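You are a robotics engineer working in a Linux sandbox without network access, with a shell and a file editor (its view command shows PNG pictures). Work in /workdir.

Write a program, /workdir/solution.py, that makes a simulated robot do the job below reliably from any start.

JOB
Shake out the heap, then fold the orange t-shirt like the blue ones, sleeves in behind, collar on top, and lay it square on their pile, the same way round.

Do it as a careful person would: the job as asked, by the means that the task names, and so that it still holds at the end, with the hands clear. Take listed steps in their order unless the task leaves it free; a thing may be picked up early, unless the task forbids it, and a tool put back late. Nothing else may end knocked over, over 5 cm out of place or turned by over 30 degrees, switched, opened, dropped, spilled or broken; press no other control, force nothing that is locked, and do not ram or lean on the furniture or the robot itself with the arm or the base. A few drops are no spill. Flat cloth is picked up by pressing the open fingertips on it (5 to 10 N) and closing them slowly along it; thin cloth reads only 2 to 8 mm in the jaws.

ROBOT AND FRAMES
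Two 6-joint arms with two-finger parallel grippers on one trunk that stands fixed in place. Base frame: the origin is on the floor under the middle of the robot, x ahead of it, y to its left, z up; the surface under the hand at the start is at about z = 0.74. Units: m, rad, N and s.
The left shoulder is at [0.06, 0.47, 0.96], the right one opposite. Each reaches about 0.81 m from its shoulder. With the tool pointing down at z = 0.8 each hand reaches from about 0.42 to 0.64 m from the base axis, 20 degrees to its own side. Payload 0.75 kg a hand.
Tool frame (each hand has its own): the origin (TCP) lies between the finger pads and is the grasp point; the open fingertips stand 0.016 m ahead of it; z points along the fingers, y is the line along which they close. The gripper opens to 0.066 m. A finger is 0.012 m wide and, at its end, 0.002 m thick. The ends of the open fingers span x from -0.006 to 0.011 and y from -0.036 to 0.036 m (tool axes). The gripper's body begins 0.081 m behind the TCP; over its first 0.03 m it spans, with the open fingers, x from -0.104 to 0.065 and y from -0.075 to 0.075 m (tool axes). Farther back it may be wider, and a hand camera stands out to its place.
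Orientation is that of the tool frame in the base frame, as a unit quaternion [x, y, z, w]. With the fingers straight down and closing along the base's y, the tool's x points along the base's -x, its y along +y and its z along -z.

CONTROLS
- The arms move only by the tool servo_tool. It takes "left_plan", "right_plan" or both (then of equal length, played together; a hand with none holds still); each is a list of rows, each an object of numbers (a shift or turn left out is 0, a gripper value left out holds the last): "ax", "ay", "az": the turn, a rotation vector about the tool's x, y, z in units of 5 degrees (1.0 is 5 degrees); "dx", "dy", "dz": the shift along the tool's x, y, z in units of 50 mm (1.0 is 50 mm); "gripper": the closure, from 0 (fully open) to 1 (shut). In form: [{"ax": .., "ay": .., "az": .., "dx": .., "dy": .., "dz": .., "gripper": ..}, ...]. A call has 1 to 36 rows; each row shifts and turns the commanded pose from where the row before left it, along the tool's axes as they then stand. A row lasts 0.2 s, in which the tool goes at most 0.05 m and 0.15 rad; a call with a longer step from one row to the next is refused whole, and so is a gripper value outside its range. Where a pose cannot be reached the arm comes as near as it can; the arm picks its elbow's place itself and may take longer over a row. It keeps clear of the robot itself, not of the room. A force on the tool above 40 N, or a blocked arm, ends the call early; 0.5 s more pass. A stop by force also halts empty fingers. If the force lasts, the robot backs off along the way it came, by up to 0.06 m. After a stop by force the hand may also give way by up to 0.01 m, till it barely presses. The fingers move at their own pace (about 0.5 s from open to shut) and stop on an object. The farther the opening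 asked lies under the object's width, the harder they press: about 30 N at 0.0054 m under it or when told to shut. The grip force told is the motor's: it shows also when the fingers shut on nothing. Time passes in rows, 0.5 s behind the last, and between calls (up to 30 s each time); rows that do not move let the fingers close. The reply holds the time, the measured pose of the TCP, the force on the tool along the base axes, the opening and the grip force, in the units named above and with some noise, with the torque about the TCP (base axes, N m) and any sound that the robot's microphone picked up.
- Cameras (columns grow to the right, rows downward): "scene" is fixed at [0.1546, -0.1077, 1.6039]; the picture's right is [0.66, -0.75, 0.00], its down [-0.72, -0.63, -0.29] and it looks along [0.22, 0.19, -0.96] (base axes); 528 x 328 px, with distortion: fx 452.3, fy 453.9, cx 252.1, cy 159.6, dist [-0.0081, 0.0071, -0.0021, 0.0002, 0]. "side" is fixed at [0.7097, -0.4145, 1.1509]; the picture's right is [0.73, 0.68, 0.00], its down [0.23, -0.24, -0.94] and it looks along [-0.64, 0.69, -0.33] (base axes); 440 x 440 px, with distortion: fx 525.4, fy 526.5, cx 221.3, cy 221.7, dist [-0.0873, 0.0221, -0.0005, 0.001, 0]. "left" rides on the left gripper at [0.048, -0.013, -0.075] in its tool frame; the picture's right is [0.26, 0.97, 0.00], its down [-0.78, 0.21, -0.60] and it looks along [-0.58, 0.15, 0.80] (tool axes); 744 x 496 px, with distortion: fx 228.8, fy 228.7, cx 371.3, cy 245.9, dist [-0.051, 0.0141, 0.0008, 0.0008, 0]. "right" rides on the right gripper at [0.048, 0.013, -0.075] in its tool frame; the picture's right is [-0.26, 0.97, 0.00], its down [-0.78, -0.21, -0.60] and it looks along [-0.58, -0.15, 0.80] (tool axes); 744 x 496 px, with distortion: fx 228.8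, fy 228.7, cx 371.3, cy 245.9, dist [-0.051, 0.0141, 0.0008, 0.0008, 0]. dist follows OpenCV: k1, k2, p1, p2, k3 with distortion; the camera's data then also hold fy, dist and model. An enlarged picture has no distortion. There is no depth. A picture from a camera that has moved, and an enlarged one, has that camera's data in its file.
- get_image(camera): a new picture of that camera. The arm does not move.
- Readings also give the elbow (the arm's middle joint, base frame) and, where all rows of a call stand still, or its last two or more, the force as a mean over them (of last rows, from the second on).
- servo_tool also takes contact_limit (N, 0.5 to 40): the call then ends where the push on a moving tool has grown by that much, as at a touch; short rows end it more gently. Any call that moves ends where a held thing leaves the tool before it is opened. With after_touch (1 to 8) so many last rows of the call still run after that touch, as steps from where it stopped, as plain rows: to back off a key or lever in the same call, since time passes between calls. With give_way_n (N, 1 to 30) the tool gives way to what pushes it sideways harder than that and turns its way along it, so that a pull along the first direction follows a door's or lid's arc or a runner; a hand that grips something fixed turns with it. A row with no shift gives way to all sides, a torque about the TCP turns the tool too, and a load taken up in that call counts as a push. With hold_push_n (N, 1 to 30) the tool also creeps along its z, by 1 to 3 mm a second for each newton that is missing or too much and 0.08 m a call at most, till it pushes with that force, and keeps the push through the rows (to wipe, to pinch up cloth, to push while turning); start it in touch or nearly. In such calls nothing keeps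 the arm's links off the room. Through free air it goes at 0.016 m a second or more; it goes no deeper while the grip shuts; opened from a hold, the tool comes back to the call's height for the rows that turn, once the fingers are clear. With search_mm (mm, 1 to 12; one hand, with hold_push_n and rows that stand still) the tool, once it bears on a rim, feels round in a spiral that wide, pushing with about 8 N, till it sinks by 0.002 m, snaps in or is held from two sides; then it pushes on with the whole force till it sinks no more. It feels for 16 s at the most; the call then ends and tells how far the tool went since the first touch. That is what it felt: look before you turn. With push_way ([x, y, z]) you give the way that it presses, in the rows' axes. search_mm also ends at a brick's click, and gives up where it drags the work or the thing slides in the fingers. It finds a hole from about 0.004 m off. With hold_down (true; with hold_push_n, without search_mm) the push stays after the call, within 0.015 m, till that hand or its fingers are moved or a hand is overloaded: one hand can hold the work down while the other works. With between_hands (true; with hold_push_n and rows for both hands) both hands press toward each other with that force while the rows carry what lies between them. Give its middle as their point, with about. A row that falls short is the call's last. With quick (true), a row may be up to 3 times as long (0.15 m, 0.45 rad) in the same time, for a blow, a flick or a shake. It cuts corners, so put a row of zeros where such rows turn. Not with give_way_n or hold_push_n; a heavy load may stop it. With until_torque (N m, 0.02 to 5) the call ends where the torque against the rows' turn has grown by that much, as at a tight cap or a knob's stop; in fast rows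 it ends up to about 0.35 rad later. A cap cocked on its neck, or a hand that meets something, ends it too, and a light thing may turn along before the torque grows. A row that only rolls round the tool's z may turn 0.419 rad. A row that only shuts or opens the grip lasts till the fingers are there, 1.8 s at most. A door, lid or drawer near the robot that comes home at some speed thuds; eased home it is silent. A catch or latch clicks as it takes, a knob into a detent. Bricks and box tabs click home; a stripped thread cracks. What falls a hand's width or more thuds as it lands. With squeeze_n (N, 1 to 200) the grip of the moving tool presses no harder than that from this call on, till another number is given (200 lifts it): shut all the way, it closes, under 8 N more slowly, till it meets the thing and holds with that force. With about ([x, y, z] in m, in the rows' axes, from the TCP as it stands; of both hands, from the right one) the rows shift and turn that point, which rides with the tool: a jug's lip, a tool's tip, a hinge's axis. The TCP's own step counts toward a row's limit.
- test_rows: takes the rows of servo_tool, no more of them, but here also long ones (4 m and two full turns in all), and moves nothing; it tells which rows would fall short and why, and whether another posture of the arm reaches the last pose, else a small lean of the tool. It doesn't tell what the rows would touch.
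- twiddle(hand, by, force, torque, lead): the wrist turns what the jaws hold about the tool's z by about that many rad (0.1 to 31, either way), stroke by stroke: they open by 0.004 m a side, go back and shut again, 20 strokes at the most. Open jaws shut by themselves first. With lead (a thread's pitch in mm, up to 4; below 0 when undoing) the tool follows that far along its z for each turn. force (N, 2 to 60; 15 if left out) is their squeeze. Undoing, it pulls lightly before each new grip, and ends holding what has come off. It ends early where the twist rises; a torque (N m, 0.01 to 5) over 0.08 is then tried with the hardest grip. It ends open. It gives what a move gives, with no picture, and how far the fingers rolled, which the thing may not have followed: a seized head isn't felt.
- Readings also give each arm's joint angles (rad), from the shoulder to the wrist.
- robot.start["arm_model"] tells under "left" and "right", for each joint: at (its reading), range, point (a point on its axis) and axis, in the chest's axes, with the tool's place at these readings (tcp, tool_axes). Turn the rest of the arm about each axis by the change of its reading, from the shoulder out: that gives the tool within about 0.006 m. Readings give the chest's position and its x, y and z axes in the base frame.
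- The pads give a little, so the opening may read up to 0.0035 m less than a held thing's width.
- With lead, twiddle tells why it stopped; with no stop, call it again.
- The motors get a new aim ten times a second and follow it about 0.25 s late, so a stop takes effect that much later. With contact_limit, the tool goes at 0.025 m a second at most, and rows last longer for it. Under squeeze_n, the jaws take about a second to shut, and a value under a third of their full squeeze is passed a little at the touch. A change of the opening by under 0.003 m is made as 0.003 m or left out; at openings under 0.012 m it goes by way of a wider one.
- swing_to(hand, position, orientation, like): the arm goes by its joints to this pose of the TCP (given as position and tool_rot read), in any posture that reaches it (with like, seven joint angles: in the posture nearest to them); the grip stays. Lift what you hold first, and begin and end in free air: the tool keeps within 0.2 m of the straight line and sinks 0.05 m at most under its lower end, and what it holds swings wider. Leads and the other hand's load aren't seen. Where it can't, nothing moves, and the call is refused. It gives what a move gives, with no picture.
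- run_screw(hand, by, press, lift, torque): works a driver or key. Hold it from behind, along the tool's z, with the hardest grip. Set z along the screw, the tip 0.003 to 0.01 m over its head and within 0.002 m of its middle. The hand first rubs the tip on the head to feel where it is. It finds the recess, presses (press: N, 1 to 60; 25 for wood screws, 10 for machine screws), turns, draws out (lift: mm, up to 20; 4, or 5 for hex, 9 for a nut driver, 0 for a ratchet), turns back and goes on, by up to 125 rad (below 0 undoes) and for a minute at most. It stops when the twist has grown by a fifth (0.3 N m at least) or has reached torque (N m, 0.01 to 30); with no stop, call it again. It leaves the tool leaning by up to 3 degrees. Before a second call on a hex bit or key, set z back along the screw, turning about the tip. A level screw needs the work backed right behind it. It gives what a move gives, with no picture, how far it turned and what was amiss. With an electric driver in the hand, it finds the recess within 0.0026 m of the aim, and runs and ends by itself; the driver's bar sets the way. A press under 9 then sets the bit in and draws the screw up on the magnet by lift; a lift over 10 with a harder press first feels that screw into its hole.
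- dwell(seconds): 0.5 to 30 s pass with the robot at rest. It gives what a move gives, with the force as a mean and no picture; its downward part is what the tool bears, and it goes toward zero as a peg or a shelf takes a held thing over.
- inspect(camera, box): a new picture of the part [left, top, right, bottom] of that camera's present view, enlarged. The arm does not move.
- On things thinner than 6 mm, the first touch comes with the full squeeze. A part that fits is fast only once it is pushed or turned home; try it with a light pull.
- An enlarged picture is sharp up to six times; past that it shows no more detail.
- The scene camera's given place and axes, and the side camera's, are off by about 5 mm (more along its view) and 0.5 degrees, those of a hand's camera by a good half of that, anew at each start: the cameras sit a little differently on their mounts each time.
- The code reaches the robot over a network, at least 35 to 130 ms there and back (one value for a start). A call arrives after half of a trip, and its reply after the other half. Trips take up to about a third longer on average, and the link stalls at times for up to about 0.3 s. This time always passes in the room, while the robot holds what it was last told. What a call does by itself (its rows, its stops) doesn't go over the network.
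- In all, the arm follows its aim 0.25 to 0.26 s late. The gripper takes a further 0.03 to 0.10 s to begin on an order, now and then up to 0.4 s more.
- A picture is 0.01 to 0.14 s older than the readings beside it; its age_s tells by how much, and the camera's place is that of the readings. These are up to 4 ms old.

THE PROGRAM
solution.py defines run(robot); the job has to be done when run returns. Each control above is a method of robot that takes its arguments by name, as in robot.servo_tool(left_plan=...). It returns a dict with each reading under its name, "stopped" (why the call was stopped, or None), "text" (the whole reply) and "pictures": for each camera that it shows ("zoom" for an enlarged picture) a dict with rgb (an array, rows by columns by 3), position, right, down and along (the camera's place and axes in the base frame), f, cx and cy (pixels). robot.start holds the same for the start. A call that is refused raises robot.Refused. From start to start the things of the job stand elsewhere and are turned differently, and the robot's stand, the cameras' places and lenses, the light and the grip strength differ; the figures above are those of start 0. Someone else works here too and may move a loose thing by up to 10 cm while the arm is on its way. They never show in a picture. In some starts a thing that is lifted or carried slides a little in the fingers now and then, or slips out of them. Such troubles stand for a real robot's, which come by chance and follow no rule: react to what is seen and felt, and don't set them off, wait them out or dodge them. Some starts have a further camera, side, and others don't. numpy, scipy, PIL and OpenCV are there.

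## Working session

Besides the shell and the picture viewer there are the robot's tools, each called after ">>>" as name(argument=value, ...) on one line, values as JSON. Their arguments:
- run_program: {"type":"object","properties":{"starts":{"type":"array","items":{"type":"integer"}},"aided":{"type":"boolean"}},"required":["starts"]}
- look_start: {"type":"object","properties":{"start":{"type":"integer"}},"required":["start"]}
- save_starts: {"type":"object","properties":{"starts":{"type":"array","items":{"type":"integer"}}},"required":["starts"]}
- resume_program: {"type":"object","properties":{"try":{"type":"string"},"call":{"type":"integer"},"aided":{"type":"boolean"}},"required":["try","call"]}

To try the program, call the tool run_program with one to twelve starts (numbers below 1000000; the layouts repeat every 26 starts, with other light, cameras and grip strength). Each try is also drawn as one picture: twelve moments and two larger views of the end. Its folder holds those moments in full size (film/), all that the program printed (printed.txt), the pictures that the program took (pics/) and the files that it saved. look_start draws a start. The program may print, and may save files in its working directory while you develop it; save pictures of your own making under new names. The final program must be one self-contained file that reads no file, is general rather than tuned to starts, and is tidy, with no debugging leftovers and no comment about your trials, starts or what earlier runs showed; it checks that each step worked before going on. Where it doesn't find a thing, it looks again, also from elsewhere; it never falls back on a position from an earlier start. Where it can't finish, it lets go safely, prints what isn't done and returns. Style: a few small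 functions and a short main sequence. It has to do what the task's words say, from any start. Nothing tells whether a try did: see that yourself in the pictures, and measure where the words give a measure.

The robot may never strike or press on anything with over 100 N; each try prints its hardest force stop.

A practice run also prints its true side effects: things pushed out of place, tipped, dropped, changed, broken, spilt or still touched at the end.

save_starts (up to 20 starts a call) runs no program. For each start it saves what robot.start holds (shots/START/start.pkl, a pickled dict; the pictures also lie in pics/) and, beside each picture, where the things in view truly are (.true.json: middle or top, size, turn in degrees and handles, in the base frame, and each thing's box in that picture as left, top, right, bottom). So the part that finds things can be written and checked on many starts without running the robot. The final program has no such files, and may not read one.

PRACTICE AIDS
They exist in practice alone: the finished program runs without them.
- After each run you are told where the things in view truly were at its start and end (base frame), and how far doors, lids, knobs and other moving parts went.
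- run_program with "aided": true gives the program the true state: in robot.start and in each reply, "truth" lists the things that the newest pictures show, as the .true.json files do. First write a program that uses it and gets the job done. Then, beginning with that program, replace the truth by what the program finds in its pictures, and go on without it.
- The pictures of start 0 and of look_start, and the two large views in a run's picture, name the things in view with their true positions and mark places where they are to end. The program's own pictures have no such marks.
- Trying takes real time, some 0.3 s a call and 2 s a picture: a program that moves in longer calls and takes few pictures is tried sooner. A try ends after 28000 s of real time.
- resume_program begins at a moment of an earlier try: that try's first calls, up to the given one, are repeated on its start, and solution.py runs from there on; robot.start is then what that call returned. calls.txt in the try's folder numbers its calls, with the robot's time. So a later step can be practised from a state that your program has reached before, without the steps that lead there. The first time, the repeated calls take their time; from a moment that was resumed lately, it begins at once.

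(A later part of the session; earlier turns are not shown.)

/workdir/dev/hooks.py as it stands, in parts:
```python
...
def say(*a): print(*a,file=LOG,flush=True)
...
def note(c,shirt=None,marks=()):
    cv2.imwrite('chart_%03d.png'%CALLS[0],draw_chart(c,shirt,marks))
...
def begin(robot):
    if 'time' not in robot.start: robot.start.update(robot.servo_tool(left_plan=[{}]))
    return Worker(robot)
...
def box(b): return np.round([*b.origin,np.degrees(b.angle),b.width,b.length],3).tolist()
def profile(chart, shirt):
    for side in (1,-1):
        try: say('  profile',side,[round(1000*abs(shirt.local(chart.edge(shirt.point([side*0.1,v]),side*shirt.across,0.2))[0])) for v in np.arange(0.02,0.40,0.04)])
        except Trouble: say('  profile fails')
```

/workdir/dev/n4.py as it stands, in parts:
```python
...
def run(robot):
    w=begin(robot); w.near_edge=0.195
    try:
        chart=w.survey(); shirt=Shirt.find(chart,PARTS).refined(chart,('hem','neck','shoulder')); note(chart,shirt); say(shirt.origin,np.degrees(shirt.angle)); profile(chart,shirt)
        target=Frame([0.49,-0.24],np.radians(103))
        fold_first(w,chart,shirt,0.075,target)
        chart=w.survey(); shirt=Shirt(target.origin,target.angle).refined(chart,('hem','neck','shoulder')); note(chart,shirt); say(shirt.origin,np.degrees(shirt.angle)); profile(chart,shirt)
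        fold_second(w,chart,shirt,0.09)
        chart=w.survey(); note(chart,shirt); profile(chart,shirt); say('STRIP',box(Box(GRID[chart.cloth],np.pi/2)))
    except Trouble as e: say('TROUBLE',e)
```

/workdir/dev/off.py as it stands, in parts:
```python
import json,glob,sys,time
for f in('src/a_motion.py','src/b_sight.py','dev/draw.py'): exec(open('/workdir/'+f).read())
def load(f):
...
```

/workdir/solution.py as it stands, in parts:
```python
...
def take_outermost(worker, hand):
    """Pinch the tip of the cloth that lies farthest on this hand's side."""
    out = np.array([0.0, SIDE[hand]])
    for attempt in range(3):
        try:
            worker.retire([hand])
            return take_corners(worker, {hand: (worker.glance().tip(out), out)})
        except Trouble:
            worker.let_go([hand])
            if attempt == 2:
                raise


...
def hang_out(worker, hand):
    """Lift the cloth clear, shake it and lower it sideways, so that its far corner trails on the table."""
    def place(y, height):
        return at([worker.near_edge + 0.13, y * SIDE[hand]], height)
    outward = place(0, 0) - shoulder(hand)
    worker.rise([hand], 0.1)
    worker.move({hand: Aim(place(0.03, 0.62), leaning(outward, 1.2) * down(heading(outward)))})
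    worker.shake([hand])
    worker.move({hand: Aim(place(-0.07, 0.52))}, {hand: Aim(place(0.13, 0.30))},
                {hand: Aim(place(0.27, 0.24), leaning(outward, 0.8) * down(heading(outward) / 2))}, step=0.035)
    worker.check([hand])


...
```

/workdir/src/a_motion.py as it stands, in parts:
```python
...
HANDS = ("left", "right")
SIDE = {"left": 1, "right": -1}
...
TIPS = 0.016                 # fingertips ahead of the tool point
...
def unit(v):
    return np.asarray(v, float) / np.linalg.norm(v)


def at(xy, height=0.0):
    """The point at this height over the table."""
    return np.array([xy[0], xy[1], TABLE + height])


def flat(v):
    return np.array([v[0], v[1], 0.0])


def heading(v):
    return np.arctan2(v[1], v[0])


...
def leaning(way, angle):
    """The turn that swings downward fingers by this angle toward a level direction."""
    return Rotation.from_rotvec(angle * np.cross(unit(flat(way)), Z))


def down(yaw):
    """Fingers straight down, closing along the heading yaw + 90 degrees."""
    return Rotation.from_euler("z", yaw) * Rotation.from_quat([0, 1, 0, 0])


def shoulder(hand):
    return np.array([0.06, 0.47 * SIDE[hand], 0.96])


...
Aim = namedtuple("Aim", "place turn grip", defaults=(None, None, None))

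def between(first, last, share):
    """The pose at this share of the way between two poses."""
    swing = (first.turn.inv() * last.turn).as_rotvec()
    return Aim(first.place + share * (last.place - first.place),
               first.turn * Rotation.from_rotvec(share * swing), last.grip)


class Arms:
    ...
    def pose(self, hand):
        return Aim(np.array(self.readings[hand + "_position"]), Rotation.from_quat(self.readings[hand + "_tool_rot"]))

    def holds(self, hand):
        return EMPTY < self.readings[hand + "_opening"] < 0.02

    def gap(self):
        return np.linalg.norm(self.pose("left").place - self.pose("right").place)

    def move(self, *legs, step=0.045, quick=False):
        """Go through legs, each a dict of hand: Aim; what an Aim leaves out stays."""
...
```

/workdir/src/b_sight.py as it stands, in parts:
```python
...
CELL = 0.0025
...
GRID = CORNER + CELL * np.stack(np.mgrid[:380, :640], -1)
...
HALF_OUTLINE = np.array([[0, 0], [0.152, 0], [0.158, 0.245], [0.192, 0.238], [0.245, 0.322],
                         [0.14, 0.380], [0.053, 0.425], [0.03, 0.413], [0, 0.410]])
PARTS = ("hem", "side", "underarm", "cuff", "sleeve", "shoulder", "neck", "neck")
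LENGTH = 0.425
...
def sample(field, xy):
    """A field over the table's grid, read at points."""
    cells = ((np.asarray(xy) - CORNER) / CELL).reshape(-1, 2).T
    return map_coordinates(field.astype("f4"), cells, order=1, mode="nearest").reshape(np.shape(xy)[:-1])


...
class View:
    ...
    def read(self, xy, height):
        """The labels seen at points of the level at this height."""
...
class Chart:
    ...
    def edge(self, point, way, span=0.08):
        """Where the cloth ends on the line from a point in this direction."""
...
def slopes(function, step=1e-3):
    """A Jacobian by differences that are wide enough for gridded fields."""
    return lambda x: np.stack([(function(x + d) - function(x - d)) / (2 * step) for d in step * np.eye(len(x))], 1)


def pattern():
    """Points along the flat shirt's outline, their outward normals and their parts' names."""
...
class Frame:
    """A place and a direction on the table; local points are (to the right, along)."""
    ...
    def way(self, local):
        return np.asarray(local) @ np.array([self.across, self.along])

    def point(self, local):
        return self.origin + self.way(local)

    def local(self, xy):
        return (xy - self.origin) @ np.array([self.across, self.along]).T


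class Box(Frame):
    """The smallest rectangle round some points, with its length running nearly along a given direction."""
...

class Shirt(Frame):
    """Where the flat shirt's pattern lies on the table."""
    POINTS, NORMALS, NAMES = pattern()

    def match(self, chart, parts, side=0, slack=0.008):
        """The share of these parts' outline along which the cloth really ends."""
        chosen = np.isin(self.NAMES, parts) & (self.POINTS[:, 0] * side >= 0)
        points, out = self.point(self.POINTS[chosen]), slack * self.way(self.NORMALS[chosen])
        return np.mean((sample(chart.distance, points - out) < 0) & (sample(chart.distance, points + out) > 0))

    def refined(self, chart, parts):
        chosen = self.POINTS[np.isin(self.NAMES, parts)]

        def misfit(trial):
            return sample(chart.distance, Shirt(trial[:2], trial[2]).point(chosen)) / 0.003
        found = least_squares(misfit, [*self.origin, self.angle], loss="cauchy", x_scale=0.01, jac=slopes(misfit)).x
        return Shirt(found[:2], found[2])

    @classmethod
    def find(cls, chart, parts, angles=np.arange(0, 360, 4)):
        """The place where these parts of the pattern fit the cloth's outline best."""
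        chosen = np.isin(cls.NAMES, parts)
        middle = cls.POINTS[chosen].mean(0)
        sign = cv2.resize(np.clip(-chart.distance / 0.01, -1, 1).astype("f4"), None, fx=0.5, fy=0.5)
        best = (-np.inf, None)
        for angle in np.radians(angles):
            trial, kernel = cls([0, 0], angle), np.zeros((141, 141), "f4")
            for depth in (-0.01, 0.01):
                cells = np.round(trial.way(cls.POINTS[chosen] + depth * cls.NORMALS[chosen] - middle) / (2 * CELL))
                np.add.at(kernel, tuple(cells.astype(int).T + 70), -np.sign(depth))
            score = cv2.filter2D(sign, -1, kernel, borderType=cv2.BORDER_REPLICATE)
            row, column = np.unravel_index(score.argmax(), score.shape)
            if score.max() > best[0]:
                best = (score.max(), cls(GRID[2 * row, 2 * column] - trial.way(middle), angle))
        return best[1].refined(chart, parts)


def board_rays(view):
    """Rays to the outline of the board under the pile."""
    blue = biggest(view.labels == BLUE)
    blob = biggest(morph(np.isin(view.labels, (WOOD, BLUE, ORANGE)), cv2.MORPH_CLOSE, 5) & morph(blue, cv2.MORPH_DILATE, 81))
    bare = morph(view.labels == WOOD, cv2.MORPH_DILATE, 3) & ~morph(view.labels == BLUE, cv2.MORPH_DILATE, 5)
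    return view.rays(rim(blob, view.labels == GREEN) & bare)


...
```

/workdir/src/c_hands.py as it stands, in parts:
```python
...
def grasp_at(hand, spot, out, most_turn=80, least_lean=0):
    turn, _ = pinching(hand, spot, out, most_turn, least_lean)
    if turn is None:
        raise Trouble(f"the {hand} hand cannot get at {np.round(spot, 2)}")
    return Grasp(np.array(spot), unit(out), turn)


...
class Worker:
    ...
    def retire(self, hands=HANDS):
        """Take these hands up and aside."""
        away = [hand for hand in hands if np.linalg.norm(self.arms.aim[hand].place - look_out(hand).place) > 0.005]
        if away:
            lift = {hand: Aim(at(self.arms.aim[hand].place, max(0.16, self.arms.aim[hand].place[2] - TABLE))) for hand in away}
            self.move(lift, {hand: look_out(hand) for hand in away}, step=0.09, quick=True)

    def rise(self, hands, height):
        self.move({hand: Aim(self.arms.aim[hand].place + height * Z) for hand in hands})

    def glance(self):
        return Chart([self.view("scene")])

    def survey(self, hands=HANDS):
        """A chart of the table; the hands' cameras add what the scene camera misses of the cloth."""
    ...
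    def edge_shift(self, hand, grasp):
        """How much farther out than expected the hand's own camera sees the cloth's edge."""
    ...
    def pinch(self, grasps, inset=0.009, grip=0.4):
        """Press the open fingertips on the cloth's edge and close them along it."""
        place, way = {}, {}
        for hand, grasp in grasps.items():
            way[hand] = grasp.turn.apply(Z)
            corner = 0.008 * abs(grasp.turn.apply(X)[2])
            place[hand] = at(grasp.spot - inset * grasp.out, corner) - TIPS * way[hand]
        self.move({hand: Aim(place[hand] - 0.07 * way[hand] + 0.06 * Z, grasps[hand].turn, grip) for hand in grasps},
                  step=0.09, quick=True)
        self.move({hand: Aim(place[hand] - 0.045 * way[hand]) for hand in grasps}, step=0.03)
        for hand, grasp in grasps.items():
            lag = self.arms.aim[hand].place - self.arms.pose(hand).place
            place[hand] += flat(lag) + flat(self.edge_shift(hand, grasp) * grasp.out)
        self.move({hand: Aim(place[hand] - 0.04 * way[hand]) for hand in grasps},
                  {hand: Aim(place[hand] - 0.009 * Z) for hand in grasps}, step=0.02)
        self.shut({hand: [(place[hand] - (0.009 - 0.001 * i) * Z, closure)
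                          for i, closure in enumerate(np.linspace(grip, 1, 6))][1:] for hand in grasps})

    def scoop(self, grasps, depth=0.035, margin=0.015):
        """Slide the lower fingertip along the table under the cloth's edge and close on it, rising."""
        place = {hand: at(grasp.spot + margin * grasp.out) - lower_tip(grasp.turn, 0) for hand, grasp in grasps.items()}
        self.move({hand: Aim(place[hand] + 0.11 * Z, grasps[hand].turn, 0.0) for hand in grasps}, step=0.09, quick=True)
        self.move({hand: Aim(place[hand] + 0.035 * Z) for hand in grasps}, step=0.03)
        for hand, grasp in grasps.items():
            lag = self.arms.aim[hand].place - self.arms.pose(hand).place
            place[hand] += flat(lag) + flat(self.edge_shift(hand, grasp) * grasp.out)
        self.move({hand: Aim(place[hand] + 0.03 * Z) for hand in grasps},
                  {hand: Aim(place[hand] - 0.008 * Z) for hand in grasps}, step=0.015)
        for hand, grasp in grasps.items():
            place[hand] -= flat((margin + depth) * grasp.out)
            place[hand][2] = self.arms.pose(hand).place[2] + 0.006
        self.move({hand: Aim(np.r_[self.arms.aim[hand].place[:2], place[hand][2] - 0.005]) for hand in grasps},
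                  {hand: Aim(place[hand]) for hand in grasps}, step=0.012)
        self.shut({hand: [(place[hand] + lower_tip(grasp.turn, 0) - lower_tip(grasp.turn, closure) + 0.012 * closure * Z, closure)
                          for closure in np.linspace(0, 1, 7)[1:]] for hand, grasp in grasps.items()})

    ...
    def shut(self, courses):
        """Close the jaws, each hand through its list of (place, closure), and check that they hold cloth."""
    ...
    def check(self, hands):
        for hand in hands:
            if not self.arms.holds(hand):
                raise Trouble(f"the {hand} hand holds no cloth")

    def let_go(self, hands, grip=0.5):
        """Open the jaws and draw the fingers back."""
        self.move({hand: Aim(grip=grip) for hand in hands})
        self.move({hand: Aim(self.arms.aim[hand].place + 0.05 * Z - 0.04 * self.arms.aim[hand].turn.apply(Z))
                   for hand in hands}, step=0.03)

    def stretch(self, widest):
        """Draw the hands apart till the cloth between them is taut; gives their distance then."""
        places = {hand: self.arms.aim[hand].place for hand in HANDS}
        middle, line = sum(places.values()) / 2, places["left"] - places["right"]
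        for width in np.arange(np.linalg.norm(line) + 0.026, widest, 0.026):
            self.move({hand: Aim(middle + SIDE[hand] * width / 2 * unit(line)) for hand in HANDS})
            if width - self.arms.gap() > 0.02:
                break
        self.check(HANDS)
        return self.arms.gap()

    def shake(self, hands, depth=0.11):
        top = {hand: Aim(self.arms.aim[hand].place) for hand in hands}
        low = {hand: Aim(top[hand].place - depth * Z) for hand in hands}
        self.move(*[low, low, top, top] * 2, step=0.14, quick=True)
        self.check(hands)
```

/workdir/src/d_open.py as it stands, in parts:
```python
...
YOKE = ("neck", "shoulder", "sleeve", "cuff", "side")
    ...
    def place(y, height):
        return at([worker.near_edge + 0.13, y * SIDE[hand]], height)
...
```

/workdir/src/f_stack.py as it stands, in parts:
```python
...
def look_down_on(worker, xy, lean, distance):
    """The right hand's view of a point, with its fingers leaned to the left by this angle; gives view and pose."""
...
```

```bash
cd /workdir && ./show 9 3 340
```

```text
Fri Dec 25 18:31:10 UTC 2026
runs/033_start0 69 99.6 s servo_tool
1 [retire<survey] t=93.2 l:[0.44, 0.359, 1.155] e=[0, -1, 5] o=65.9 r:[0.44, -0.359, 1.15] e=[0, 1, 0] o=65.9 
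  survey: area 0.130 print True blind 0 cam {'left': [0.0, 0.0, 0.0], 'right': [0.0, 0.0, 0.0]} real 107
[ 0.44482845 -0.23500673] 90.54483525234963
  profile 1 [132, 154, 157, 153, 154, 156, 185, 209, 190, 133]
  profile -1 [113, 129, 133, 142, 146, 146, 206, 235, 202, 136]
3 [pinch<fold_first] t=95.1 l:[0.515, 0.158, 0.895] e=[-1, -2, 9] o=40.2 r:[0.519, -0.222, 0.896] e=[0, 2, 10] o=40.2 
4 [pinch<fold_first] t=96.2 l:[0.52, 0.155, 0.815] e=[4, -5, 14] o=40.2 r:[0.527, -0.219, 0.817] e=[8, 5, 16] o=40.2 
  edge shift left -6 spot [0.516 0.169] lean 0 off 0
  edge shift right 9 spot [ 0.52  -0.233] lean 0 off 0
7 [pinch<fold_first] t=98.0 l:[0.519, 0.156, 0.761] e=[7, -2, 14] o=40.2 r:[0.521, -0.231, 0.764] e=[9, 7, 16] o=40.2 
8 [shut<pinch] t=99.6 l:[0.518, 0.157, 0.76] e=[6, -2, 8] o=2.0 r:[0.518, -0.234, 0.762] e=[6, 5, 10] o=0.0 
TROUBLE the right hand holds no cloth
```

View /workdir/t.png

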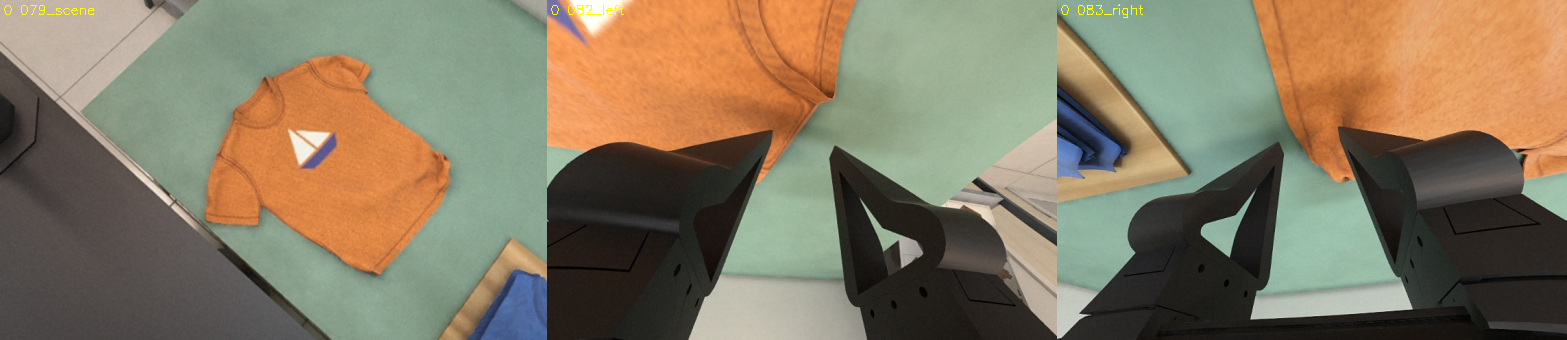

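```bash
cd /workdir && python3 - <<'E'
s=open('src/c_hands.py').read()
old=s[s.index("        for hand, grasp in grasps.items():\n            lag = self.arms.aim[hand].place - self.arms.pose(hand).place\n            place[hand] += flat(lag) + flat(self.edge_shift(hand, grasp) * grasp.out)\n        self.move({hand: Aim(place[hand] - 0.04 * way"):s.index("    def scoop(")]
new='''        for hand, grasp in grasps.items():
            lag = self.arms.aim[hand].place - self.arms.pose(hand).place
            place[hand] += flat(lag) + flat(self.edge_shift(hand, grasp) * grasp.out) + min(0, lag[2] + 0.005) * Z
        self.move({hand: Aim(place[hand] - 0.04 * way[hand]) for hand in grasps},
                  {hand: Aim(place[hand] - 0.009 * Z) for hand in grasps}, step=0.02)
        self.shut({hand: [(place[hand] - (0.009 - 0.001 * i) * Z, closure)
                          for i, closure in enumerate(np.linspace(grip, 1, 6))][1:] for hand in grasps})

'''
open('src/c_hands.py','w').write(s.replace(old,new))
E
./mk dev/n4.py
```

```text
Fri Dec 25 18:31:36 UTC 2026
```

>>> resume_program(try="runs/030_start0", call=61)

```text
start 0: the program ran to its end; ended at 116 s after 16 calls; force stops 0; side effects: none; picture: runs/034_start0/film.png
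truly, at the start (base frame, m): orange t-shirt middle [0.346, -0.042, 0.774], its own corners (two of the hem, then the upper outer ends) [[0.277, -0.037, 0.742], [0.333, -0.042, 0.741], [0.367, -0.138, 0.741], [0.293, 0.044, 0.745]], the middle of its top edge [0.437, -0.055, 0.742], 21% lying open
truly, at the end (base frame, m): orange t-shirt middle [0.455, -0.001, 0.748], its own corners (two of the hem, then the upper outer ends) [[0.561, -0.15, 0.764], [0.49, -0.204, 0.745], [0.499, 0.109, 0.747], [0.582, 0.11, 0.742]], the middle of its top edge [0.331, 0.156, 0.742], 62% lying open; folded blue t-shirt middle [0.413, -0.508, 0.779], turned -89.0 degrees; folded blue t-shirt middle [0.423, -0.504, 0.758], turned -91.0 degrees; pile board middle [0.418, -0.503, 0.744], turned -90.0 degrees
```

```bash
cd /workdir && ./show 9 3 340
```

```text
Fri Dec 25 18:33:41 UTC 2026
runs/034_start0 77 115.5 s get_image
1 [retire<survey] t=93.2 l:[0.44, 0.359, 1.155] e=[0, -1, 5] o=65.9 r:[0.44, -0.359, 1.15] e=[0, 1, 0] o=65.9 
  survey: area 0.130 print True blind 0 cam {'left': [0.0, 0.0, 0.0], 'right': [0.0, 0.0, 0.0]} real 5
[ 0.44489696 -0.23448327] 89.81253624498983
  profile 1 [131, 153, 156, 153, 153, 153, 170, 207, 187, 130]
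  profile -1 [114, 131, 133, 144, 149, 149, 213, 242, 206, 136]
3 [pinch<fold_first] t=95.1 l:[0.521, 0.155, 0.895] e=[0, -1, 9] o=40.2 r:[0.52, -0.223, 0.897] e=[0, 2, 11] o=40.2 
4 [pinch<fold_first] t=96.3 l:[0.526, 0.152, 0.816] e=[5, -4, 15] o=40.2 r:[0.528, -0.22, 0.817] e=[8, 5, 16] o=40.2 
  edge shift left -4 spot [0.521 0.165] lean 0 off 0
  edge shift right 8 spot [ 0.52  -0.234] lean 0 off 0
7 [pinch<fold_first] t=98.3 l:[0.525, 0.153, 0.759] e=[9, -3, 21] o=39.8 r:[0.521, -0.23, 0.756] e=[9, 8, 20] o=39.8 
8 [shut<pinch] t=99.8 l:[0.525, 0.151, 0.759] e=[9, -6, 17] o=5.5 r:[0.52, -0.228, 0.757] e=[9, 9, 16] o=2.3 
9 [fold_first<run] t=105.2 l:[0.658, 0.204, 1.115] e=[-5, -7, 9] o=2.7 r:[0.746, -0.161, 1.114] e=[-5, 9, 9] o=2.3 
12 [fold_first<run] t=111.6 l:[0.334, 0.134, 0.78] e=[8, 1, 6] o=2.7 r:[0.423, -0.245, 0.778] e=[8, 3, 4] o=2.3 
13 [let_go<fold_first] t=112.5 l:[0.334, 0.134, 0.779] e=[7, 1, 5] o=32.8 r:[0.423, -0.246, 0.778] e=[8, 2, 4] o=33.1 
14 [let_go<fold_first] t=113.7 l:[0.33, 0.14, 0.86] e=[3, 6, -4] o=32.8 r:[0.416, -0.249, 0.864] e=[1, -2, 0] o=33.1 
15 [retire<survey] t=115.5 l:[0.435, 0.36, 1.156] e=[-5, 1, 6] o=65.9 r:[0.436, -0.361, 1.158] e=[-4, -1, 8] o=65.9 
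  survey: area 0.090 print False blind 0 cam {'left': [0.0, 0.0, 0.0], 'right': [0.0, 0.0, 0.0]} real 85
[ 0.39822011 -0.24380841] 85.93338352204582
  profile 1 [63, 105, 156, 190, 223, 195, 155, 133, 151, 141]
  profile -1 [4, 21, 36, 49, 64, 75, 95, 106, 118, 131]
TROUBLE the shirt is not where it should be
```

View /workdir/t.png

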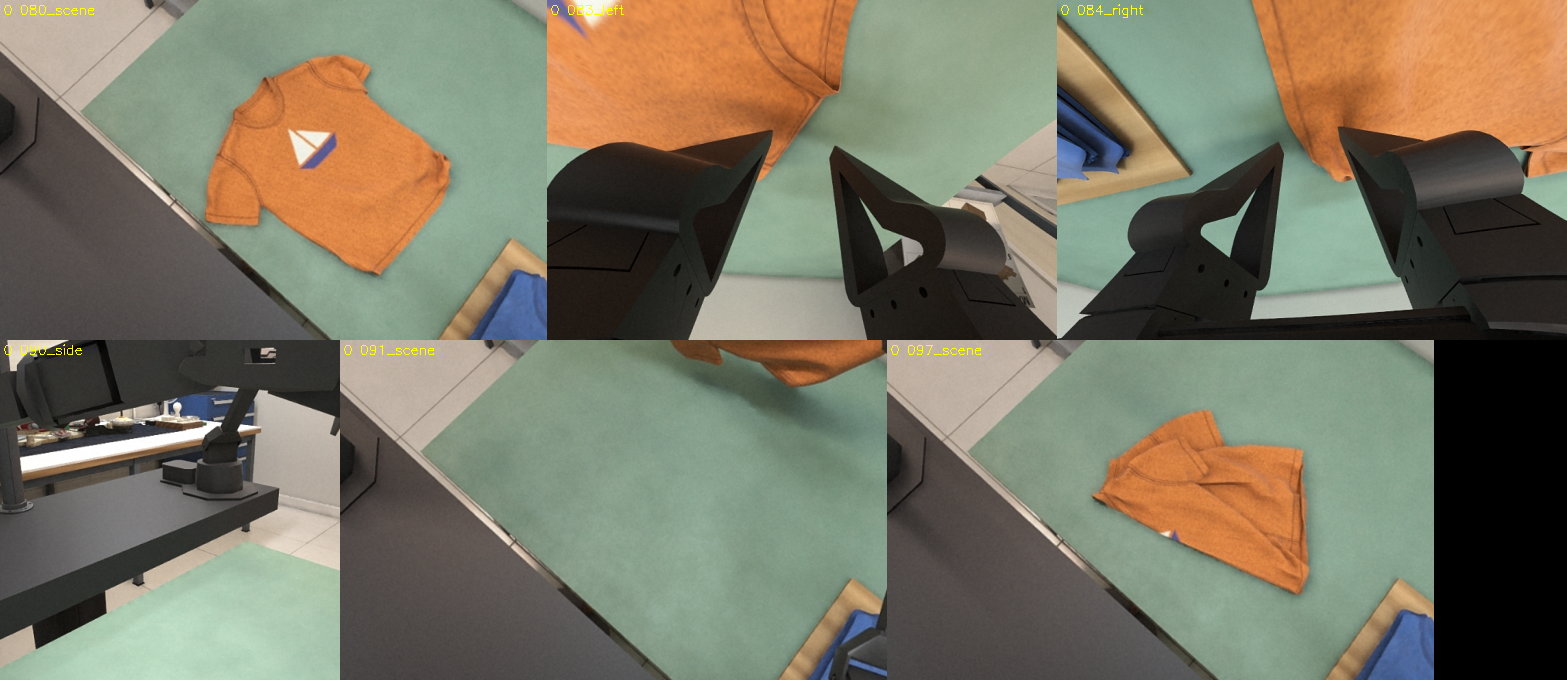

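```bash
cd /workdir && cat > dev/n5.py <<'E'
def tips(w,hand):
    p=w.arms.pose(hand); return p.place+TIPS*p.turn.apply(Z)

def side_lay(w, chart, shirt, target, u=0.20):
    v = np.interp(u, HALF_OUTLINE[6:3:-1, 0], HALF_OUTLINE[6:3:-1, 1])
    up, down_ = shirt.way(unit([1, 2])), shirt.way(unit([1, -1]))
    grasps = {"left": grasp_at("left", chart.edge(shirt.point([u, v]), up, 0.04), up, 50),
              "right": grasp_at("right", chart.tip(down_, shirt.point(HALF_OUTLINE[1])), down_)}
    w.pinch(grasps, inset=0.011)
    w.rise(HANDS, 0.08)
    extra = u - 0.152
    def leg(x, h, up=0.0):
        yaw=target.angle-np.pi/2
        return {"left": Aim(at(target.point([x - extra * (1 - up), 0.175 + width / 2]), h + extra * up), down(yaw-0.3)),
                "right": Aim(at(target.point([x, 0.175 - width / 2]), h), down(yaw+0.3))}
    width = 0.28
    w.move(leg(0.0, 0.45, 1))
    width = w.stretch(0.42) - 0.004
    say('width', width)
    w.shake(HANDS, 0.05)
    end = -0.14
    w.move(leg(0.28, 0.42, 1), leg(0.27, 0.36, 1), leg(0.15,0.22,1), leg(0.0, 0.10, 0.5), leg(end + 0.06, 0.045), leg(end, 0.025), step=0.04)

def turn_over(w, shirt, side, reach):
    start={hand:tips(w,hand) for hand in HANDS}; turns={hand:w.arms.aim[hand].turn for hand in HANDS}
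    out=side*shirt.across
    say('reach',reach)
    legs=[]
    for share in np.linspace(0,1,9)[1:]:
        leg={}
        for hand in HANDS:
            turn=leaning(out,0.3*share)*turns[hand]
            tip=at(start[hand][:2]-out*reach[hand]*(1-np.cos(np.pi*share)),0.9*reach[hand]*np.sin(np.pi*share)+0.018*share)
            leg[hand]=Aim(tip-TIPS*turn.apply(Z),turn)
        legs.append(leg)
    w.move(*legs)
    w.check(HANDS)
    w.let_go(HANDS)

def fold_second(w, chart, shirt, half):
    up=shirt.way(unit([1,1])); dn=shirt.way([1,0])
    grasps={'left':grasp_at('left',chart.edge(shirt.point([0.21,0.34]),up,0.04),up,50),
            'right':grasp_at('right',chart.edge(shirt.point([0.152,0.018]),dn,0.04),dn,50)}
    w.pinch(grasps)
    turn_over(w,shirt,1,{hand:shirt.local(tips(w,hand)[:2])[0]-half for hand in HANDS})

def run(robot):
    w=begin(robot); w.near_edge=0.195
    try:
        chart=w.survey(); shirt=Shirt.find(chart,YOKE); note(chart,shirt)
        target=Frame([0.48,-0.24],np.radians(100))
        side_lay(w,chart,shirt,target)
        chart=w.glance(); shirt=Shirt.find(chart,PARTS,range(90,112,2)); note(chart,shirt); say(shirt.origin,np.degrees(shirt.angle)); profile(chart,shirt)
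        turn_over(w,target,-1,{hand:-target.local(tips(w,hand)[:2])[0]-0.09 for hand in HANDS})
        chart=w.survey(); shirt=Shirt.find(chart,PARTS,range(90,112,2)).refined(chart,('hem','neck','shoulder')); note(chart,shirt); say(shirt.origin,np.degrees(shirt.angle)); profile(chart,shirt)
        fold_second(w,chart,shirt,0.09)
        chart=w.survey(); note(chart,shirt); profile(chart,shirt); say('STRIP',box(Box(GRID[chart.cloth],np.pi/2)))
    except Trouble as e: say('TROUBLE',e)
E
./mk dev/n5.py
```

```text
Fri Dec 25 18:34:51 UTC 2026
```

>>> resume_program(try="runs/023_start0", call=42)

```text
start 0: the program ran to its end; ended at 106 s after 33 calls; force stops 0; side effects: none; picture: runs/035_start0/film.png
truly, at the start (base frame, m): orange t-shirt middle [0.346, -0.042, 0.774], its own corners (two of the hem, then the upper outer ends) [[0.277, -0.037, 0.742], [0.333, -0.042, 0.741], [0.367, -0.138, 0.741], [0.293, 0.044, 0.745]], the middle of its top edge [0.437, -0.055, 0.742], 21% lying open
truly, at the end (base frame, m): orange t-shirt middle [0.437, -0.037, 0.752], its own corners (two of the hem, then the upper outer ends) [[0.524, -0.234, 0.752], [0.473, -0.246, 0.75], [0.44, 0.097, 0.749], [0.45, 0.057, 0.786]], the middle of its top edge [0.39, 0.15, 0.742], 43% lying open; folded blue t-shirt middle [0.413, -0.508, 0.779], turned -89.0 degrees; folded blue t-shirt middle [0.423, -0.504, 0.758], turned -91.0 degrees; pile board middle [0.418, -0.503, 0.744], turned -90.0 degrees
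```

```bash
cd /workdir && ./show 6 3 340
```

```text
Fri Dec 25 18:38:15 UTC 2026
runs/035_start0 75 106.4 s get_image
1 [retire<survey] t=64.3 l:[0.441, 0.362, 1.152] e=[1, 2, 2] o=65.9 
  survey: area 0.090 print True blind 0 cam {'left': [2.4, 0.4, 0.0], 'right': [0.0, 0.0, 0.0]} real 3
4 [pinch<side_lay] t=66.7 l:[0.49, 0.005, 0.878] e=[-5, -2, 3] o=40.2 r:[0.27, -0.205, 0.891] e=[5, 1, 5] o=40.2 
5 [pinch<side_lay] t=67.9 l:[0.5, -0.006, 0.797] e=[1, 1, 3] o=40.2 r:[0.273, -0.203, 0.807] e=[8, 3, 6] o=40.2 
  edge shift left 8 spot [ 0.52  -0.038] lean 36 off 0
  edge shift right 2 spot [ 0.265 -0.218] lean 0 off 0
8 [pinch<side_lay] t=69.5 l:[0.521, -0.034, 0.764] e=[7, -3, 15] o=40.2 r:[0.267, -0.207, 0.757] e=[10, 5, 11] o=39.4 
9 [shut<pinch] t=71.1 l:[0.519, -0.037, 0.764] e=[5, -6, 10] o=2.3 r:[0.266, -0.205, 0.757] e=[9, 7, 6] o=2.3 
10 [rise<side_lay] t=72.0 l:[0.511, -0.034, 0.82] e=[-3, -3, -13] o=2.3 r:[0.258, -0.214, 0.826] e=[1, -2, -5] o=2.3 
11 [side_lay<run] t=74.8 l:[0.428, 0.064, 1.229] e=[3, -6, -9] o=2.3 r:[0.474, -0.198, 1.186] e=[1, 7, -4] o=2.3 
12 [stretch<side_lay] t=75.5 l:[0.421, 0.074, 1.237] e=[-2, -9, -3] o=2.3 r:[0.478, -0.212, 1.184] e=[2, 7, -4] o=2.3 
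13 [stretch<side_lay] t=76.3 l:[0.418, 0.085, 1.238] e=[-3, -10, -4] o=2.3 r:[0.479, -0.22, 1.182] e=[1, 10, -4] o=2.3 
14 [stretch<side_lay] t=77.0 l:[0.415, 0.095, 1.24] e=[-4, -13, -4] o=2.3 r:[0.478, -0.228, 1.18] e=[-2, 16, -3] o=2.3 
width 0.3298350041562449
15 [shake<side_lay] t=79.2 l:[0.412, 0.1, 1.247] e=[-7, -8, 2] o=2.3 r:[0.475, -0.231, 1.186] e=[-5, 12, 2] o=2.3 
16 [side_lay<run] t=87.0 l:[0.243, 0.062, 0.765] e=[7, 0, 0] o=2.3 r:[0.344, -0.247, 0.764] e=[4, 7, -1] o=2.3 
[ 0.46688297 -0.24980557] 103.5298801852435
  profile 1 [148, 155, 153, 154, 155, 156, 203, 230, 197, 139]
  profile -1 [41, 70, 128, 134, 137, 143, 148, 143, 109, 73]
reach {'left': np.float64(0.09040604296553442), 'right': np.float64(0.04512791995213741)}
18 [turn_over<run] t=89.4 l:[0.426, 0.09, 0.779] e=[0, -4, 6] o=2.3 r:[0.438, -0.224, 0.777] e=[0, 7, 3] o=2.3 
19 [let_go<turn_over] t=90.5 l:[0.426, 0.09, 0.778] e=[0, -4, 5] o=33.1 r:[0.438, -0.225, 0.776] e=[1, 6, 3] o=33.1 
20 [let_go<turn_over] t=91.7 l:[0.435, 0.093, 0.852] e=[-3, -4, -9] o=33.1 r:[0.446, -0.224, 0.852] e=[-4, 4, -10] o=33.1 
21 [retire<survey] t=93.4 l:[0.446, 0.358, 1.147] e=[6, -2, -3] o=65.9 r:[0.442, -0.358, 1.141] e=[3, 2, -9] o=65.9 
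  survey: area 0.098 print False blind 0 cam {'left': [2.4, 0.4, 0.0], 'right': [0.0, 0.0, 0.0]} real 119
[ 0.47275903 -0.24647632] 104.77552652085343
  profile 1 [138, 146, 146, 149, 151, 152, 204, 224, 192, 128]
  profile -1 [87, 84, 84, 83, 83, 79, 75, 72, 67, 61]
23 [pinch<fold_second] t=95.2 l:[0.561, 0.117, 0.891] e=[-1, -8, 5] o=40.2 r:[0.594, -0.213, 0.885] e=[0, 6, 0] o=40.2 
24 [pinch<fold_second] t=96.5 l:[0.569, 0.113, 0.812] e=[2, -10, 10] o=40.2 r:[0.6, -0.207, 0.809] e=[6, 5, 8] o=40.2 
  edge shift left -5 spot [0.582 0.124] lean 12 off 0
  edge shift right 13 spot [ 0.601 -0.194] lean 15 off 10
27 [pinch<fold_second] t=98.3 l:[0.574, 0.111, 0.761] e=[4, -12, 18] o=39.8 r:[0.605, -0.198, 0.757] e=[7, 4, 12] o=40.2 
28 [shut<pinch] t=99.8 l:[0.573, 0.111, 0.76] e=[3, -12, 13] o=4.7 r:[0.606, -0.196, 0.758] e=[7, 7, 7] o=6.6 
reach {'left': np.float64(0.10109341710474071), 'right': np.float64(0.052697945422794296)}
29 [turn_over<fold_second] t=102.2 l:[0.38, 0.056, 0.782] e=[6, -2, 9] o=2.7 r:[0.505, -0.22, 0.772] e=[5, 4, 0] o=2.7 
30 [let_go<turn_over] t=103.1 l:[0.38, 0.057, 0.78] e=[6, -1, 8] o=32.8 r:[0.504, -0.22, 0.771] e=[5, 4, -1] o=32.8 
31 [let_go<turn_over] t=104.3 l:[0.36, 0.06, 0.854] e=[4, 0, -4] o=32.8 r:[0.492, -0.228, 0.856] e=[2, 8, -3] o=32.8 
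32 [retire<survey] t=106.4 l:[0.44, 0.357, 1.154] e=[0, -3, 5] o=65.5 r:[0.439, -0.358, 1.152] e=[-1, 2, 2] o=65.5 
  survey: area 0.062 print False blind 0 cam {'left': [2.4, 0.4, 0.0], 'right': [0.0, 0.0, 0.0]} real 166
  profile 1 [90, 94, 97, 92, 89, 86, 83, 82, 75, 69]
  profile -1 [71, 68, 70, 70, 70, 67, 62, 58, 54, 48]
STRIP [0.431, -0.04, 105.376, 0.17, 0.43]
```

View /workdir/t.png

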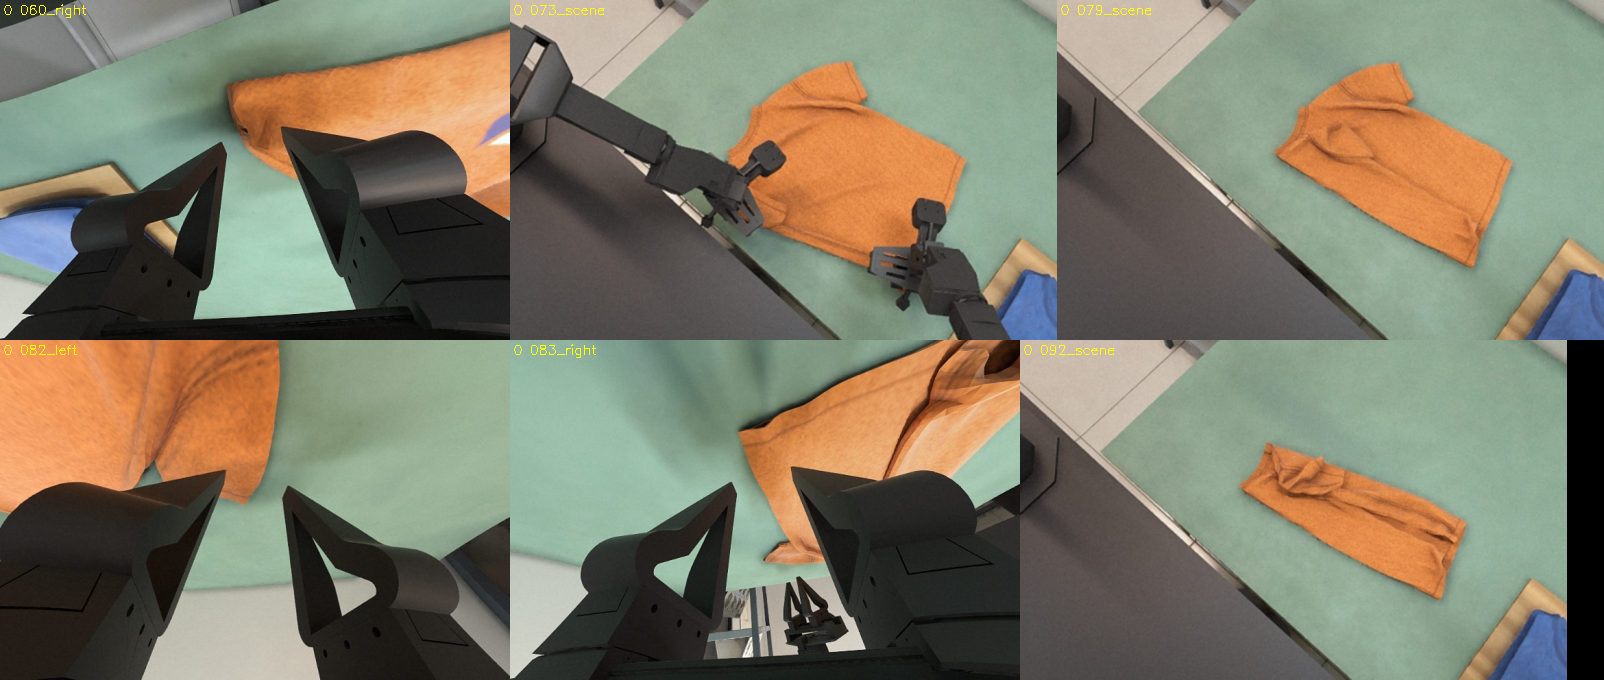

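```bash
cd /workdir && mkdir -p old && cp src/*.py old/ && python3 - <<'E'
s=open('src/b_sight.py').read()
a=s.index('class Shirt(Frame):'); b=s.index('def board_rays')
s=s[:a]+'''class Shirt(Frame):
    """Where the flat shirt's pattern lies on the table."""
    POINTS, NORMALS, NAMES = pattern()

    @classmethod
    def parts(cls, *names, side=0):
        """A mask of the pattern's points: these parts on both sides, or on the right (1) or left (-1) one."""
        return np.isin(cls.NAMES, names) & (cls.POINTS[:, 0] * side >= 0)

    def match(self, chart, chosen, slack=0.012):
        """The share of the chosen outline along which the cloth really ends."""
        points, out = self.point(self.POINTS[chosen]), slack * self.way(self.NORMALS[chosen])
        return np.mean((sample(chart.distance, points - out) < 0) & (sample(chart.distance, points + out) > 0))

    def refined(self, chart, chosen):
        def misfit(trial):
            return sample(chart.distance, Shirt(trial[:2], trial[2]).point(self.POINTS[chosen])) / 0.003
        found = least_squares(misfit, [*self.origin, self.angle], loss="cauchy", x_scale=0.01, jac=slopes(misfit)).x
        return Shirt(found[:2], found[2])

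    @classmethod
    def find(cls, chart, chosen, angles=range(0, 360, 4)):
        """The place where the chosen outline fits the cloth's best."""
        middle = cls.POINTS[chosen].mean(0)
        sign = cv2.resize(np.clip(-chart.distance / 0.01, -1, 1).astype("f4"), None, fx=0.5, fy=0.5)
        best = (-np.inf, None)
        for angle in np.radians(angles):
            trial, kernel = cls([0, 0], angle), np.zeros((141, 141), "f4")
            for depth in (-0.01, 0.01):
                cells = np.round(trial.way(cls.POINTS[chosen] + depth * cls.NORMALS[chosen] - middle) / (2 * CELL))
                np.add.at(kernel, tuple(cells.astype(int).T + 70), -np.sign(depth))
            score = cv2.filter2D(sign, -1, kernel, borderType=cv2.BORDER_REPLICATE)
            row, column = np.unravel_index(score.argmax(), score.shape)
            if score.max() > best[0]:
                best = (score.max(), cls(GRID[2 * row, 2 * column] - trial.way(middle), angle))
        return best[1].refined(chart, chosen)


'''+s[b:]
open('src/b_sight.py','w').write(s)

s=open('src/a_motion.py').read()
s=s.replace('''    def holds(self, hand):''','''    def tips(self, hand):
        """Where the fingertips are."""
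        pose = self.pose(hand)
        return pose.place + TIPS * pose.turn.apply(Z)

    def holds(self, hand):''')
s=s.replace('''def between(first, last, share):''','''def tips_at(xy, height, turn):
    """The pose that has the fingertips at this height over a point."""
    return Aim(at(xy, height) - TIPS * turn.apply(Z), turn)


def between(first, last, share):''')
s=s.replace('''def down(yaw):''','''def yawing(angle):
    return Rotation.from_euler("z", angle)


def down(yaw):''').replace('''return Rotation.from_euler("z", yaw) * Rotation.from_quat''','''return yawing(yaw) * Rotation.from_quat''')
open('src/a_motion.py','w').write(s)
E
cat > src/d_open.py <<'E'


# ---------------------------------------------------------------- opening the shirt

FLANK = Shirt.parts("neck", "shoulder") | Shirt.parts("sleeve", "cuff", "side", side=1)
SPREAD = Shirt.parts("neck", "hem") | Shirt.parts("shoulder", "sleeve", "cuff", "side", side=1)


def take_outermost(worker, hand):
    """Pinch the tip of the cloth that lies farthest on this hand's side."""
    out = np.array([0.0, SIDE[hand]])
    for attempt in range(3):
        try:
            worker.retire([hand])
            return worker.pinch({hand: grasp_at(hand, worker.glance().tip(out), out)}, inset=0.014)
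        except Trouble:
            worker.let_go([hand])
            if attempt == 2:
                raise


def hang_out(worker, hand):
    """Lift the cloth clear, shake it and lower it sideways, so that its far corner trails on the table."""
    def place(y, height):
        return at([worker.near_edge + 0.13, y * SIDE[hand]], height)
    outward = place(0, 0) - shoulder(hand)
    worker.rise([hand], 0.1)
    worker.move({hand: Aim(place(0.03, 0.62), leaning(outward, 1.2) * down(heading(outward)))})
    worker.shake([hand])
    worker.move({hand: Aim(place(-0.07, 0.52))}, {hand: Aim(place(0.13, 0.30))},
                {hand: Aim(place(0.27, 0.24), leaning(outward, 0.8) * down(heading(outward) / 2))}, step=0.035)
    worker.check([hand])


def shake_out(worker):
    """Let the cloth hang from each hand in turn till they hold far corners, stretch it and lay it down.

    The right hand keeps its corner.
    """
    def both(x, height):
        return {hand: Aim(at([x, 0.03 + SIDE[hand] * width / 2], height), down(-0.6 * SIDE[hand])) for hand in HANDS}
    take_outermost(worker, "left")
    hang_out(worker, "left")
    take_outermost(worker, "right")
    worker.let_go(["left"])
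    worker.retire(["left"])
    hang_out(worker, "right")
    take_outermost(worker, "left")
    worker.rise(["left"], 0.1)
    width = min(0.40, worker.arms.gap())
    worker.move(both(0.50, 0.44))
    width = worker.stretch(0.58) - 0.01
    worker.move(both(0.64, 0.38), both(0.55, 0.26), both(0.26, 0.04))
    worker.let_go(["left"], 0.3)


def take_flank(worker, chart, shirt):
    """Get the sleeve into the left hand and the hem's corner of the same side into the right."""
    up, off = shirt.way(unit([1, 2])), shirt.way(unit([1, -1]))
    grasps = {"left": grasp_at("left", chart.edge(shirt.point([0.20, 0.347]), up, 0.04), up, 50)}
    if not worker.arms.holds("right"):
        grasps["right"] = grasp_at("right", chart.tip(off, shirt.point(HALF_OUTLINE[1])), off)
    worker.pinch(grasps, inset=0.011)
    worker.rise(HANDS, 0.08)


def spread(worker):
    """Shake the shirt by its flank and lay it across the table toward the robot; the hands keep their hold."""
    bed = Frame([max(0.49, worker.near_edge + 0.215), -0.225], np.radians(100))

    def both(across, height, hanging=1.0):
        lead = {"left": 0.048, "right": 0.0}
        return {hand: Aim(at(bed.point([across - lead[hand] * (1 - hanging), 0.175 + SIDE[hand] * width / 2]),
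                             height + lead[hand] * hanging), down(bed.angle - np.pi / 2 - 0.3 * SIDE[hand])) for hand in HANDS}
    width = 0.28
    worker.move(both(0.0, 0.45))
    width = worker.stretch(0.42) - 0.004
    worker.shake(HANDS, 0.05)
    worker.move(both(0.26, 0.42), both(0.25, 0.36), both(0.14, 0.22), both(0.0, 0.10, 0.5), both(-0.08, 0.045, 0),
                both(-0.14, 0.025, 0), step=0.04)
    worker.check(HANDS)
    return width
E
cat > src/e_fold.py <<'E'


# ---------------------------------------------------------------- folding

def turn_over(worker, ends, yaws):
    """Carry the held edge in an arc to these points, turning each hand by its yaw."""
    starts = {hand: worker.arms.tips(hand)[:2] for hand in HANDS}
    turns = {hand: worker.arms.aim[hand].turn for hand in HANDS}
    legs = []
    for share in np.linspace(0, 1, 9)[1:]:
        legs.append({})
        for hand in HANDS:
            way = ends[hand] - starts[hand]
            height = 0.45 * np.linalg.norm(way) * np.sin(np.pi * share) + 0.016 * share
            turn = leaning(-way, 0.3 * share) * yawing(yaws[hand] * share) * turns[hand]
            legs[-1][hand] = tips_at(starts[hand] + way * (1 - np.cos(np.pi * share)) / 2, height, turn)
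    worker.move(*legs)
    worker.check(HANDS)


def fold_near_side(worker, shirt, width):
    """Turn the flank that the hands hold over onto the back."""
    ends = {}
    for hand, crease in (("left", width / 2 - 0.014), ("right", width / 2 - 0.018)):
        across, along = shirt.local(worker.arms.tips(hand)[:2])
        ends[hand] = shirt.point([-2 * crease - across, along])
    turn_over(worker, ends, {"left": 0, "right": 0})
    worker.brush_off({hand: shirt.across for hand in HANDS})


def fold_far_side(worker, chart, shirt, width):
    """Take the other sleeve and hem corner and turn them over onto the back."""
    up = shirt.way(unit([2, 1]))
    grasps = {"left": grasp_at("left", chart.tip(up, shirt.point(HALF_OUTLINE[4])), up, 50),
              "right": grasp_at("right", chart.edge(shirt.point([0.152, 0.018]), shirt.across, 0.04), shirt.across, 50)}
    worker.pinch(grasps, inset=0.011)
    ends = {}
    for hand, crease in (("left", width / 2 + 0.018), ("right", width / 2 + 0.002)):
        across, along = shirt.local(worker.arms.tips(hand)[:2])
        ends[hand] = shirt.point([2 * crease - across, along])
    turn_over(worker, ends, {hand: 2 * skew(grasps[hand].turn, shirt.across) for hand in HANDS})
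    worker.brush_off({hand: -shirt.across for hand in HANDS})


def skew(turn, way):
    """The yaw that would make the jaws close along this way."""
    return (heading(way) - heading(turn.apply(Y)) + np.pi / 2) % np.pi - np.pi / 2


def fold_across(worker, chart, strip, length):
    """Take the strip by its shoulders and turn the collar's half over onto the hem's."""
    grasps = {}
    for hand in HANDS:
        out = strip.way(unit([SIDE[hand], 1]))
        corner = strip.point([SIDE[hand] * strip.width / 2, strip.length / 2 - 0.025])
        grasps[hand] = grasp_at(hand, chart.tip(out, corner), out, 40)
    worker.pinch(grasps, inset=0.013)
    held = {hand: strip.local(worker.arms.tips(hand)[:2]) for hand in HANDS}
    top = (held["left"][1] + held["right"][1]) / 2

    def leg(along, height, share):
        return {hand: tips_at(strip.point([held[hand][0] + 0.004 * SIDE[hand], along]), height,
                              yawing(share * skew(grasps[hand].turn, strip.along)) * grasps[hand].turn) for hand in HANDS}
    worker.move(leg(top + 0.02, 0.07, 0.3), leg(top + 0.07, 0.20, 1), leg(top + 0.02, 0.21, 1), step=0.03)
    worker.check(HANDS)
    chart = worker.glance()
    hem = strip.local(chart.edge(strip.point([0, -0.05]), -strip.along, 0.2))[1]
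    say('hem',hem,'top',top)
    end = hem + LENGTH - 2 * length + 0.05
    crease = end + length - 0.05
    worker.move(leg(crease, 0.19, 1), leg(crease - 0.08, 0.16, 1.1), leg(end + 0.04, 0.10, 1.3), leg(end + 0.005, 0.05, 1.5),
                leg(end, 0.025, 1.5), step=0.03)
    worker.check(HANDS)
    worker.brush_off({hand: -strip.along for hand in HANDS})
E
python3 - <<'E'
s=open('/workdir/src/c_hands.py').read()
s=s.replace('''    def stretch(self, widest):''','''    def brush_off(self, ways):
        """Open the jaws and leave along these level ways, which lays the held edge flat."""
        self.move({hand: Aim(grip=0.6) for hand in ways})
        places = {hand: self.arms.aim[hand].place for hand in ways}
        self.move(*[{hand: Aim(places[hand] + ahead * flat(ways[hand]) + height * Z) for hand in ways}
                    for ahead, height in ((0.005, 0.012), (0.03, 0.022), (0.04, 0.08))], step=0.025)

    def stretch(self, widest):''')
open('/workdir/src/c_hands.py','w').write(s)
E
cat > dev/n6.py <<'E'
def run(robot):
    w=begin(robot); w.near_edge=0.195
    try:
        chart=w.survey(); shirt=Shirt.find(chart,FLANK); note(chart,shirt); say('flank',shirt.match(chart,FLANK))
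        take_flank(w,chart,shirt); say('width',spread(w))
        chart=w.glance(); shirt=Shirt.find(chart,SPREAD,range(80,124,4)); note(chart,shirt); say(shirt.origin,np.degrees(shirt.angle),shirt.match(chart,SPREAD)); profile(chart,shirt)
        fold_near_side(w,shirt,0.189)
        chart=w.survey(); shirt=shirt.refined(chart,SPREAD); note(chart,shirt); say(shirt.origin,np.degrees(shirt.angle),shirt.match(chart,SPREAD)); profile(chart,shirt)
        fold_far_side(w,chart,shirt,0.189)
        chart=w.survey(); note(chart,shirt); profile(chart,shirt); strip=Box(GRID[chart.cloth],shirt.angle); say('STRIP',box(strip))
        fold_across(w,chart,strip,0.229)
        chart=w.survey(); say('PACKET',box(Box(GRID[chart.cloth],shirt.angle+np.pi)))
        look_down_on(w,GRID[chart.cloth].mean(0),0.7,0.25)
    except Trouble as e: say('TROUBLE',e)
E
./mk dev/n6.py
```

```text
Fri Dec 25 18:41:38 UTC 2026
```

>>> resume_program(try="runs/023_start0", call=42)

```text
start 0: the program ran to its end; ended at 132 s after 49 calls; force stops 0; side effects: none; picture: runs/036_start0/film.png
truly, at the start (base frame, m): orange t-shirt middle [0.346, -0.042, 0.774], its own corners (two of the hem, then the upper outer ends) [[0.277, -0.037, 0.742], [0.333, -0.042, 0.741], [0.367, -0.138, 0.741], [0.293, 0.044, 0.745]], the middle of its top edge [0.437, -0.055, 0.742], 21% lying open
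truly, at the end (base frame, m): orange t-shirt middle [0.435, 0.027, 0.756], its own corners (two of the hem, then the upper outer ends) [[0.49, -0.027, 0.748], [0.432, -0.02, 0.754], [0.389, -0.039, 0.761], [0.51, 0.032, 0.762]], the middle of its top edge [0.458, -0.067, 0.742], 29% lying open; folded blue t-shirt middle [0.413, -0.508, 0.779], turned -89.0 degrees; folded blue t-shirt middle [0.423, -0.504, 0.758], turned -91.0 degrees; pile board middle [0.418, -0.503, 0.744], turned -90.0 degrees
```

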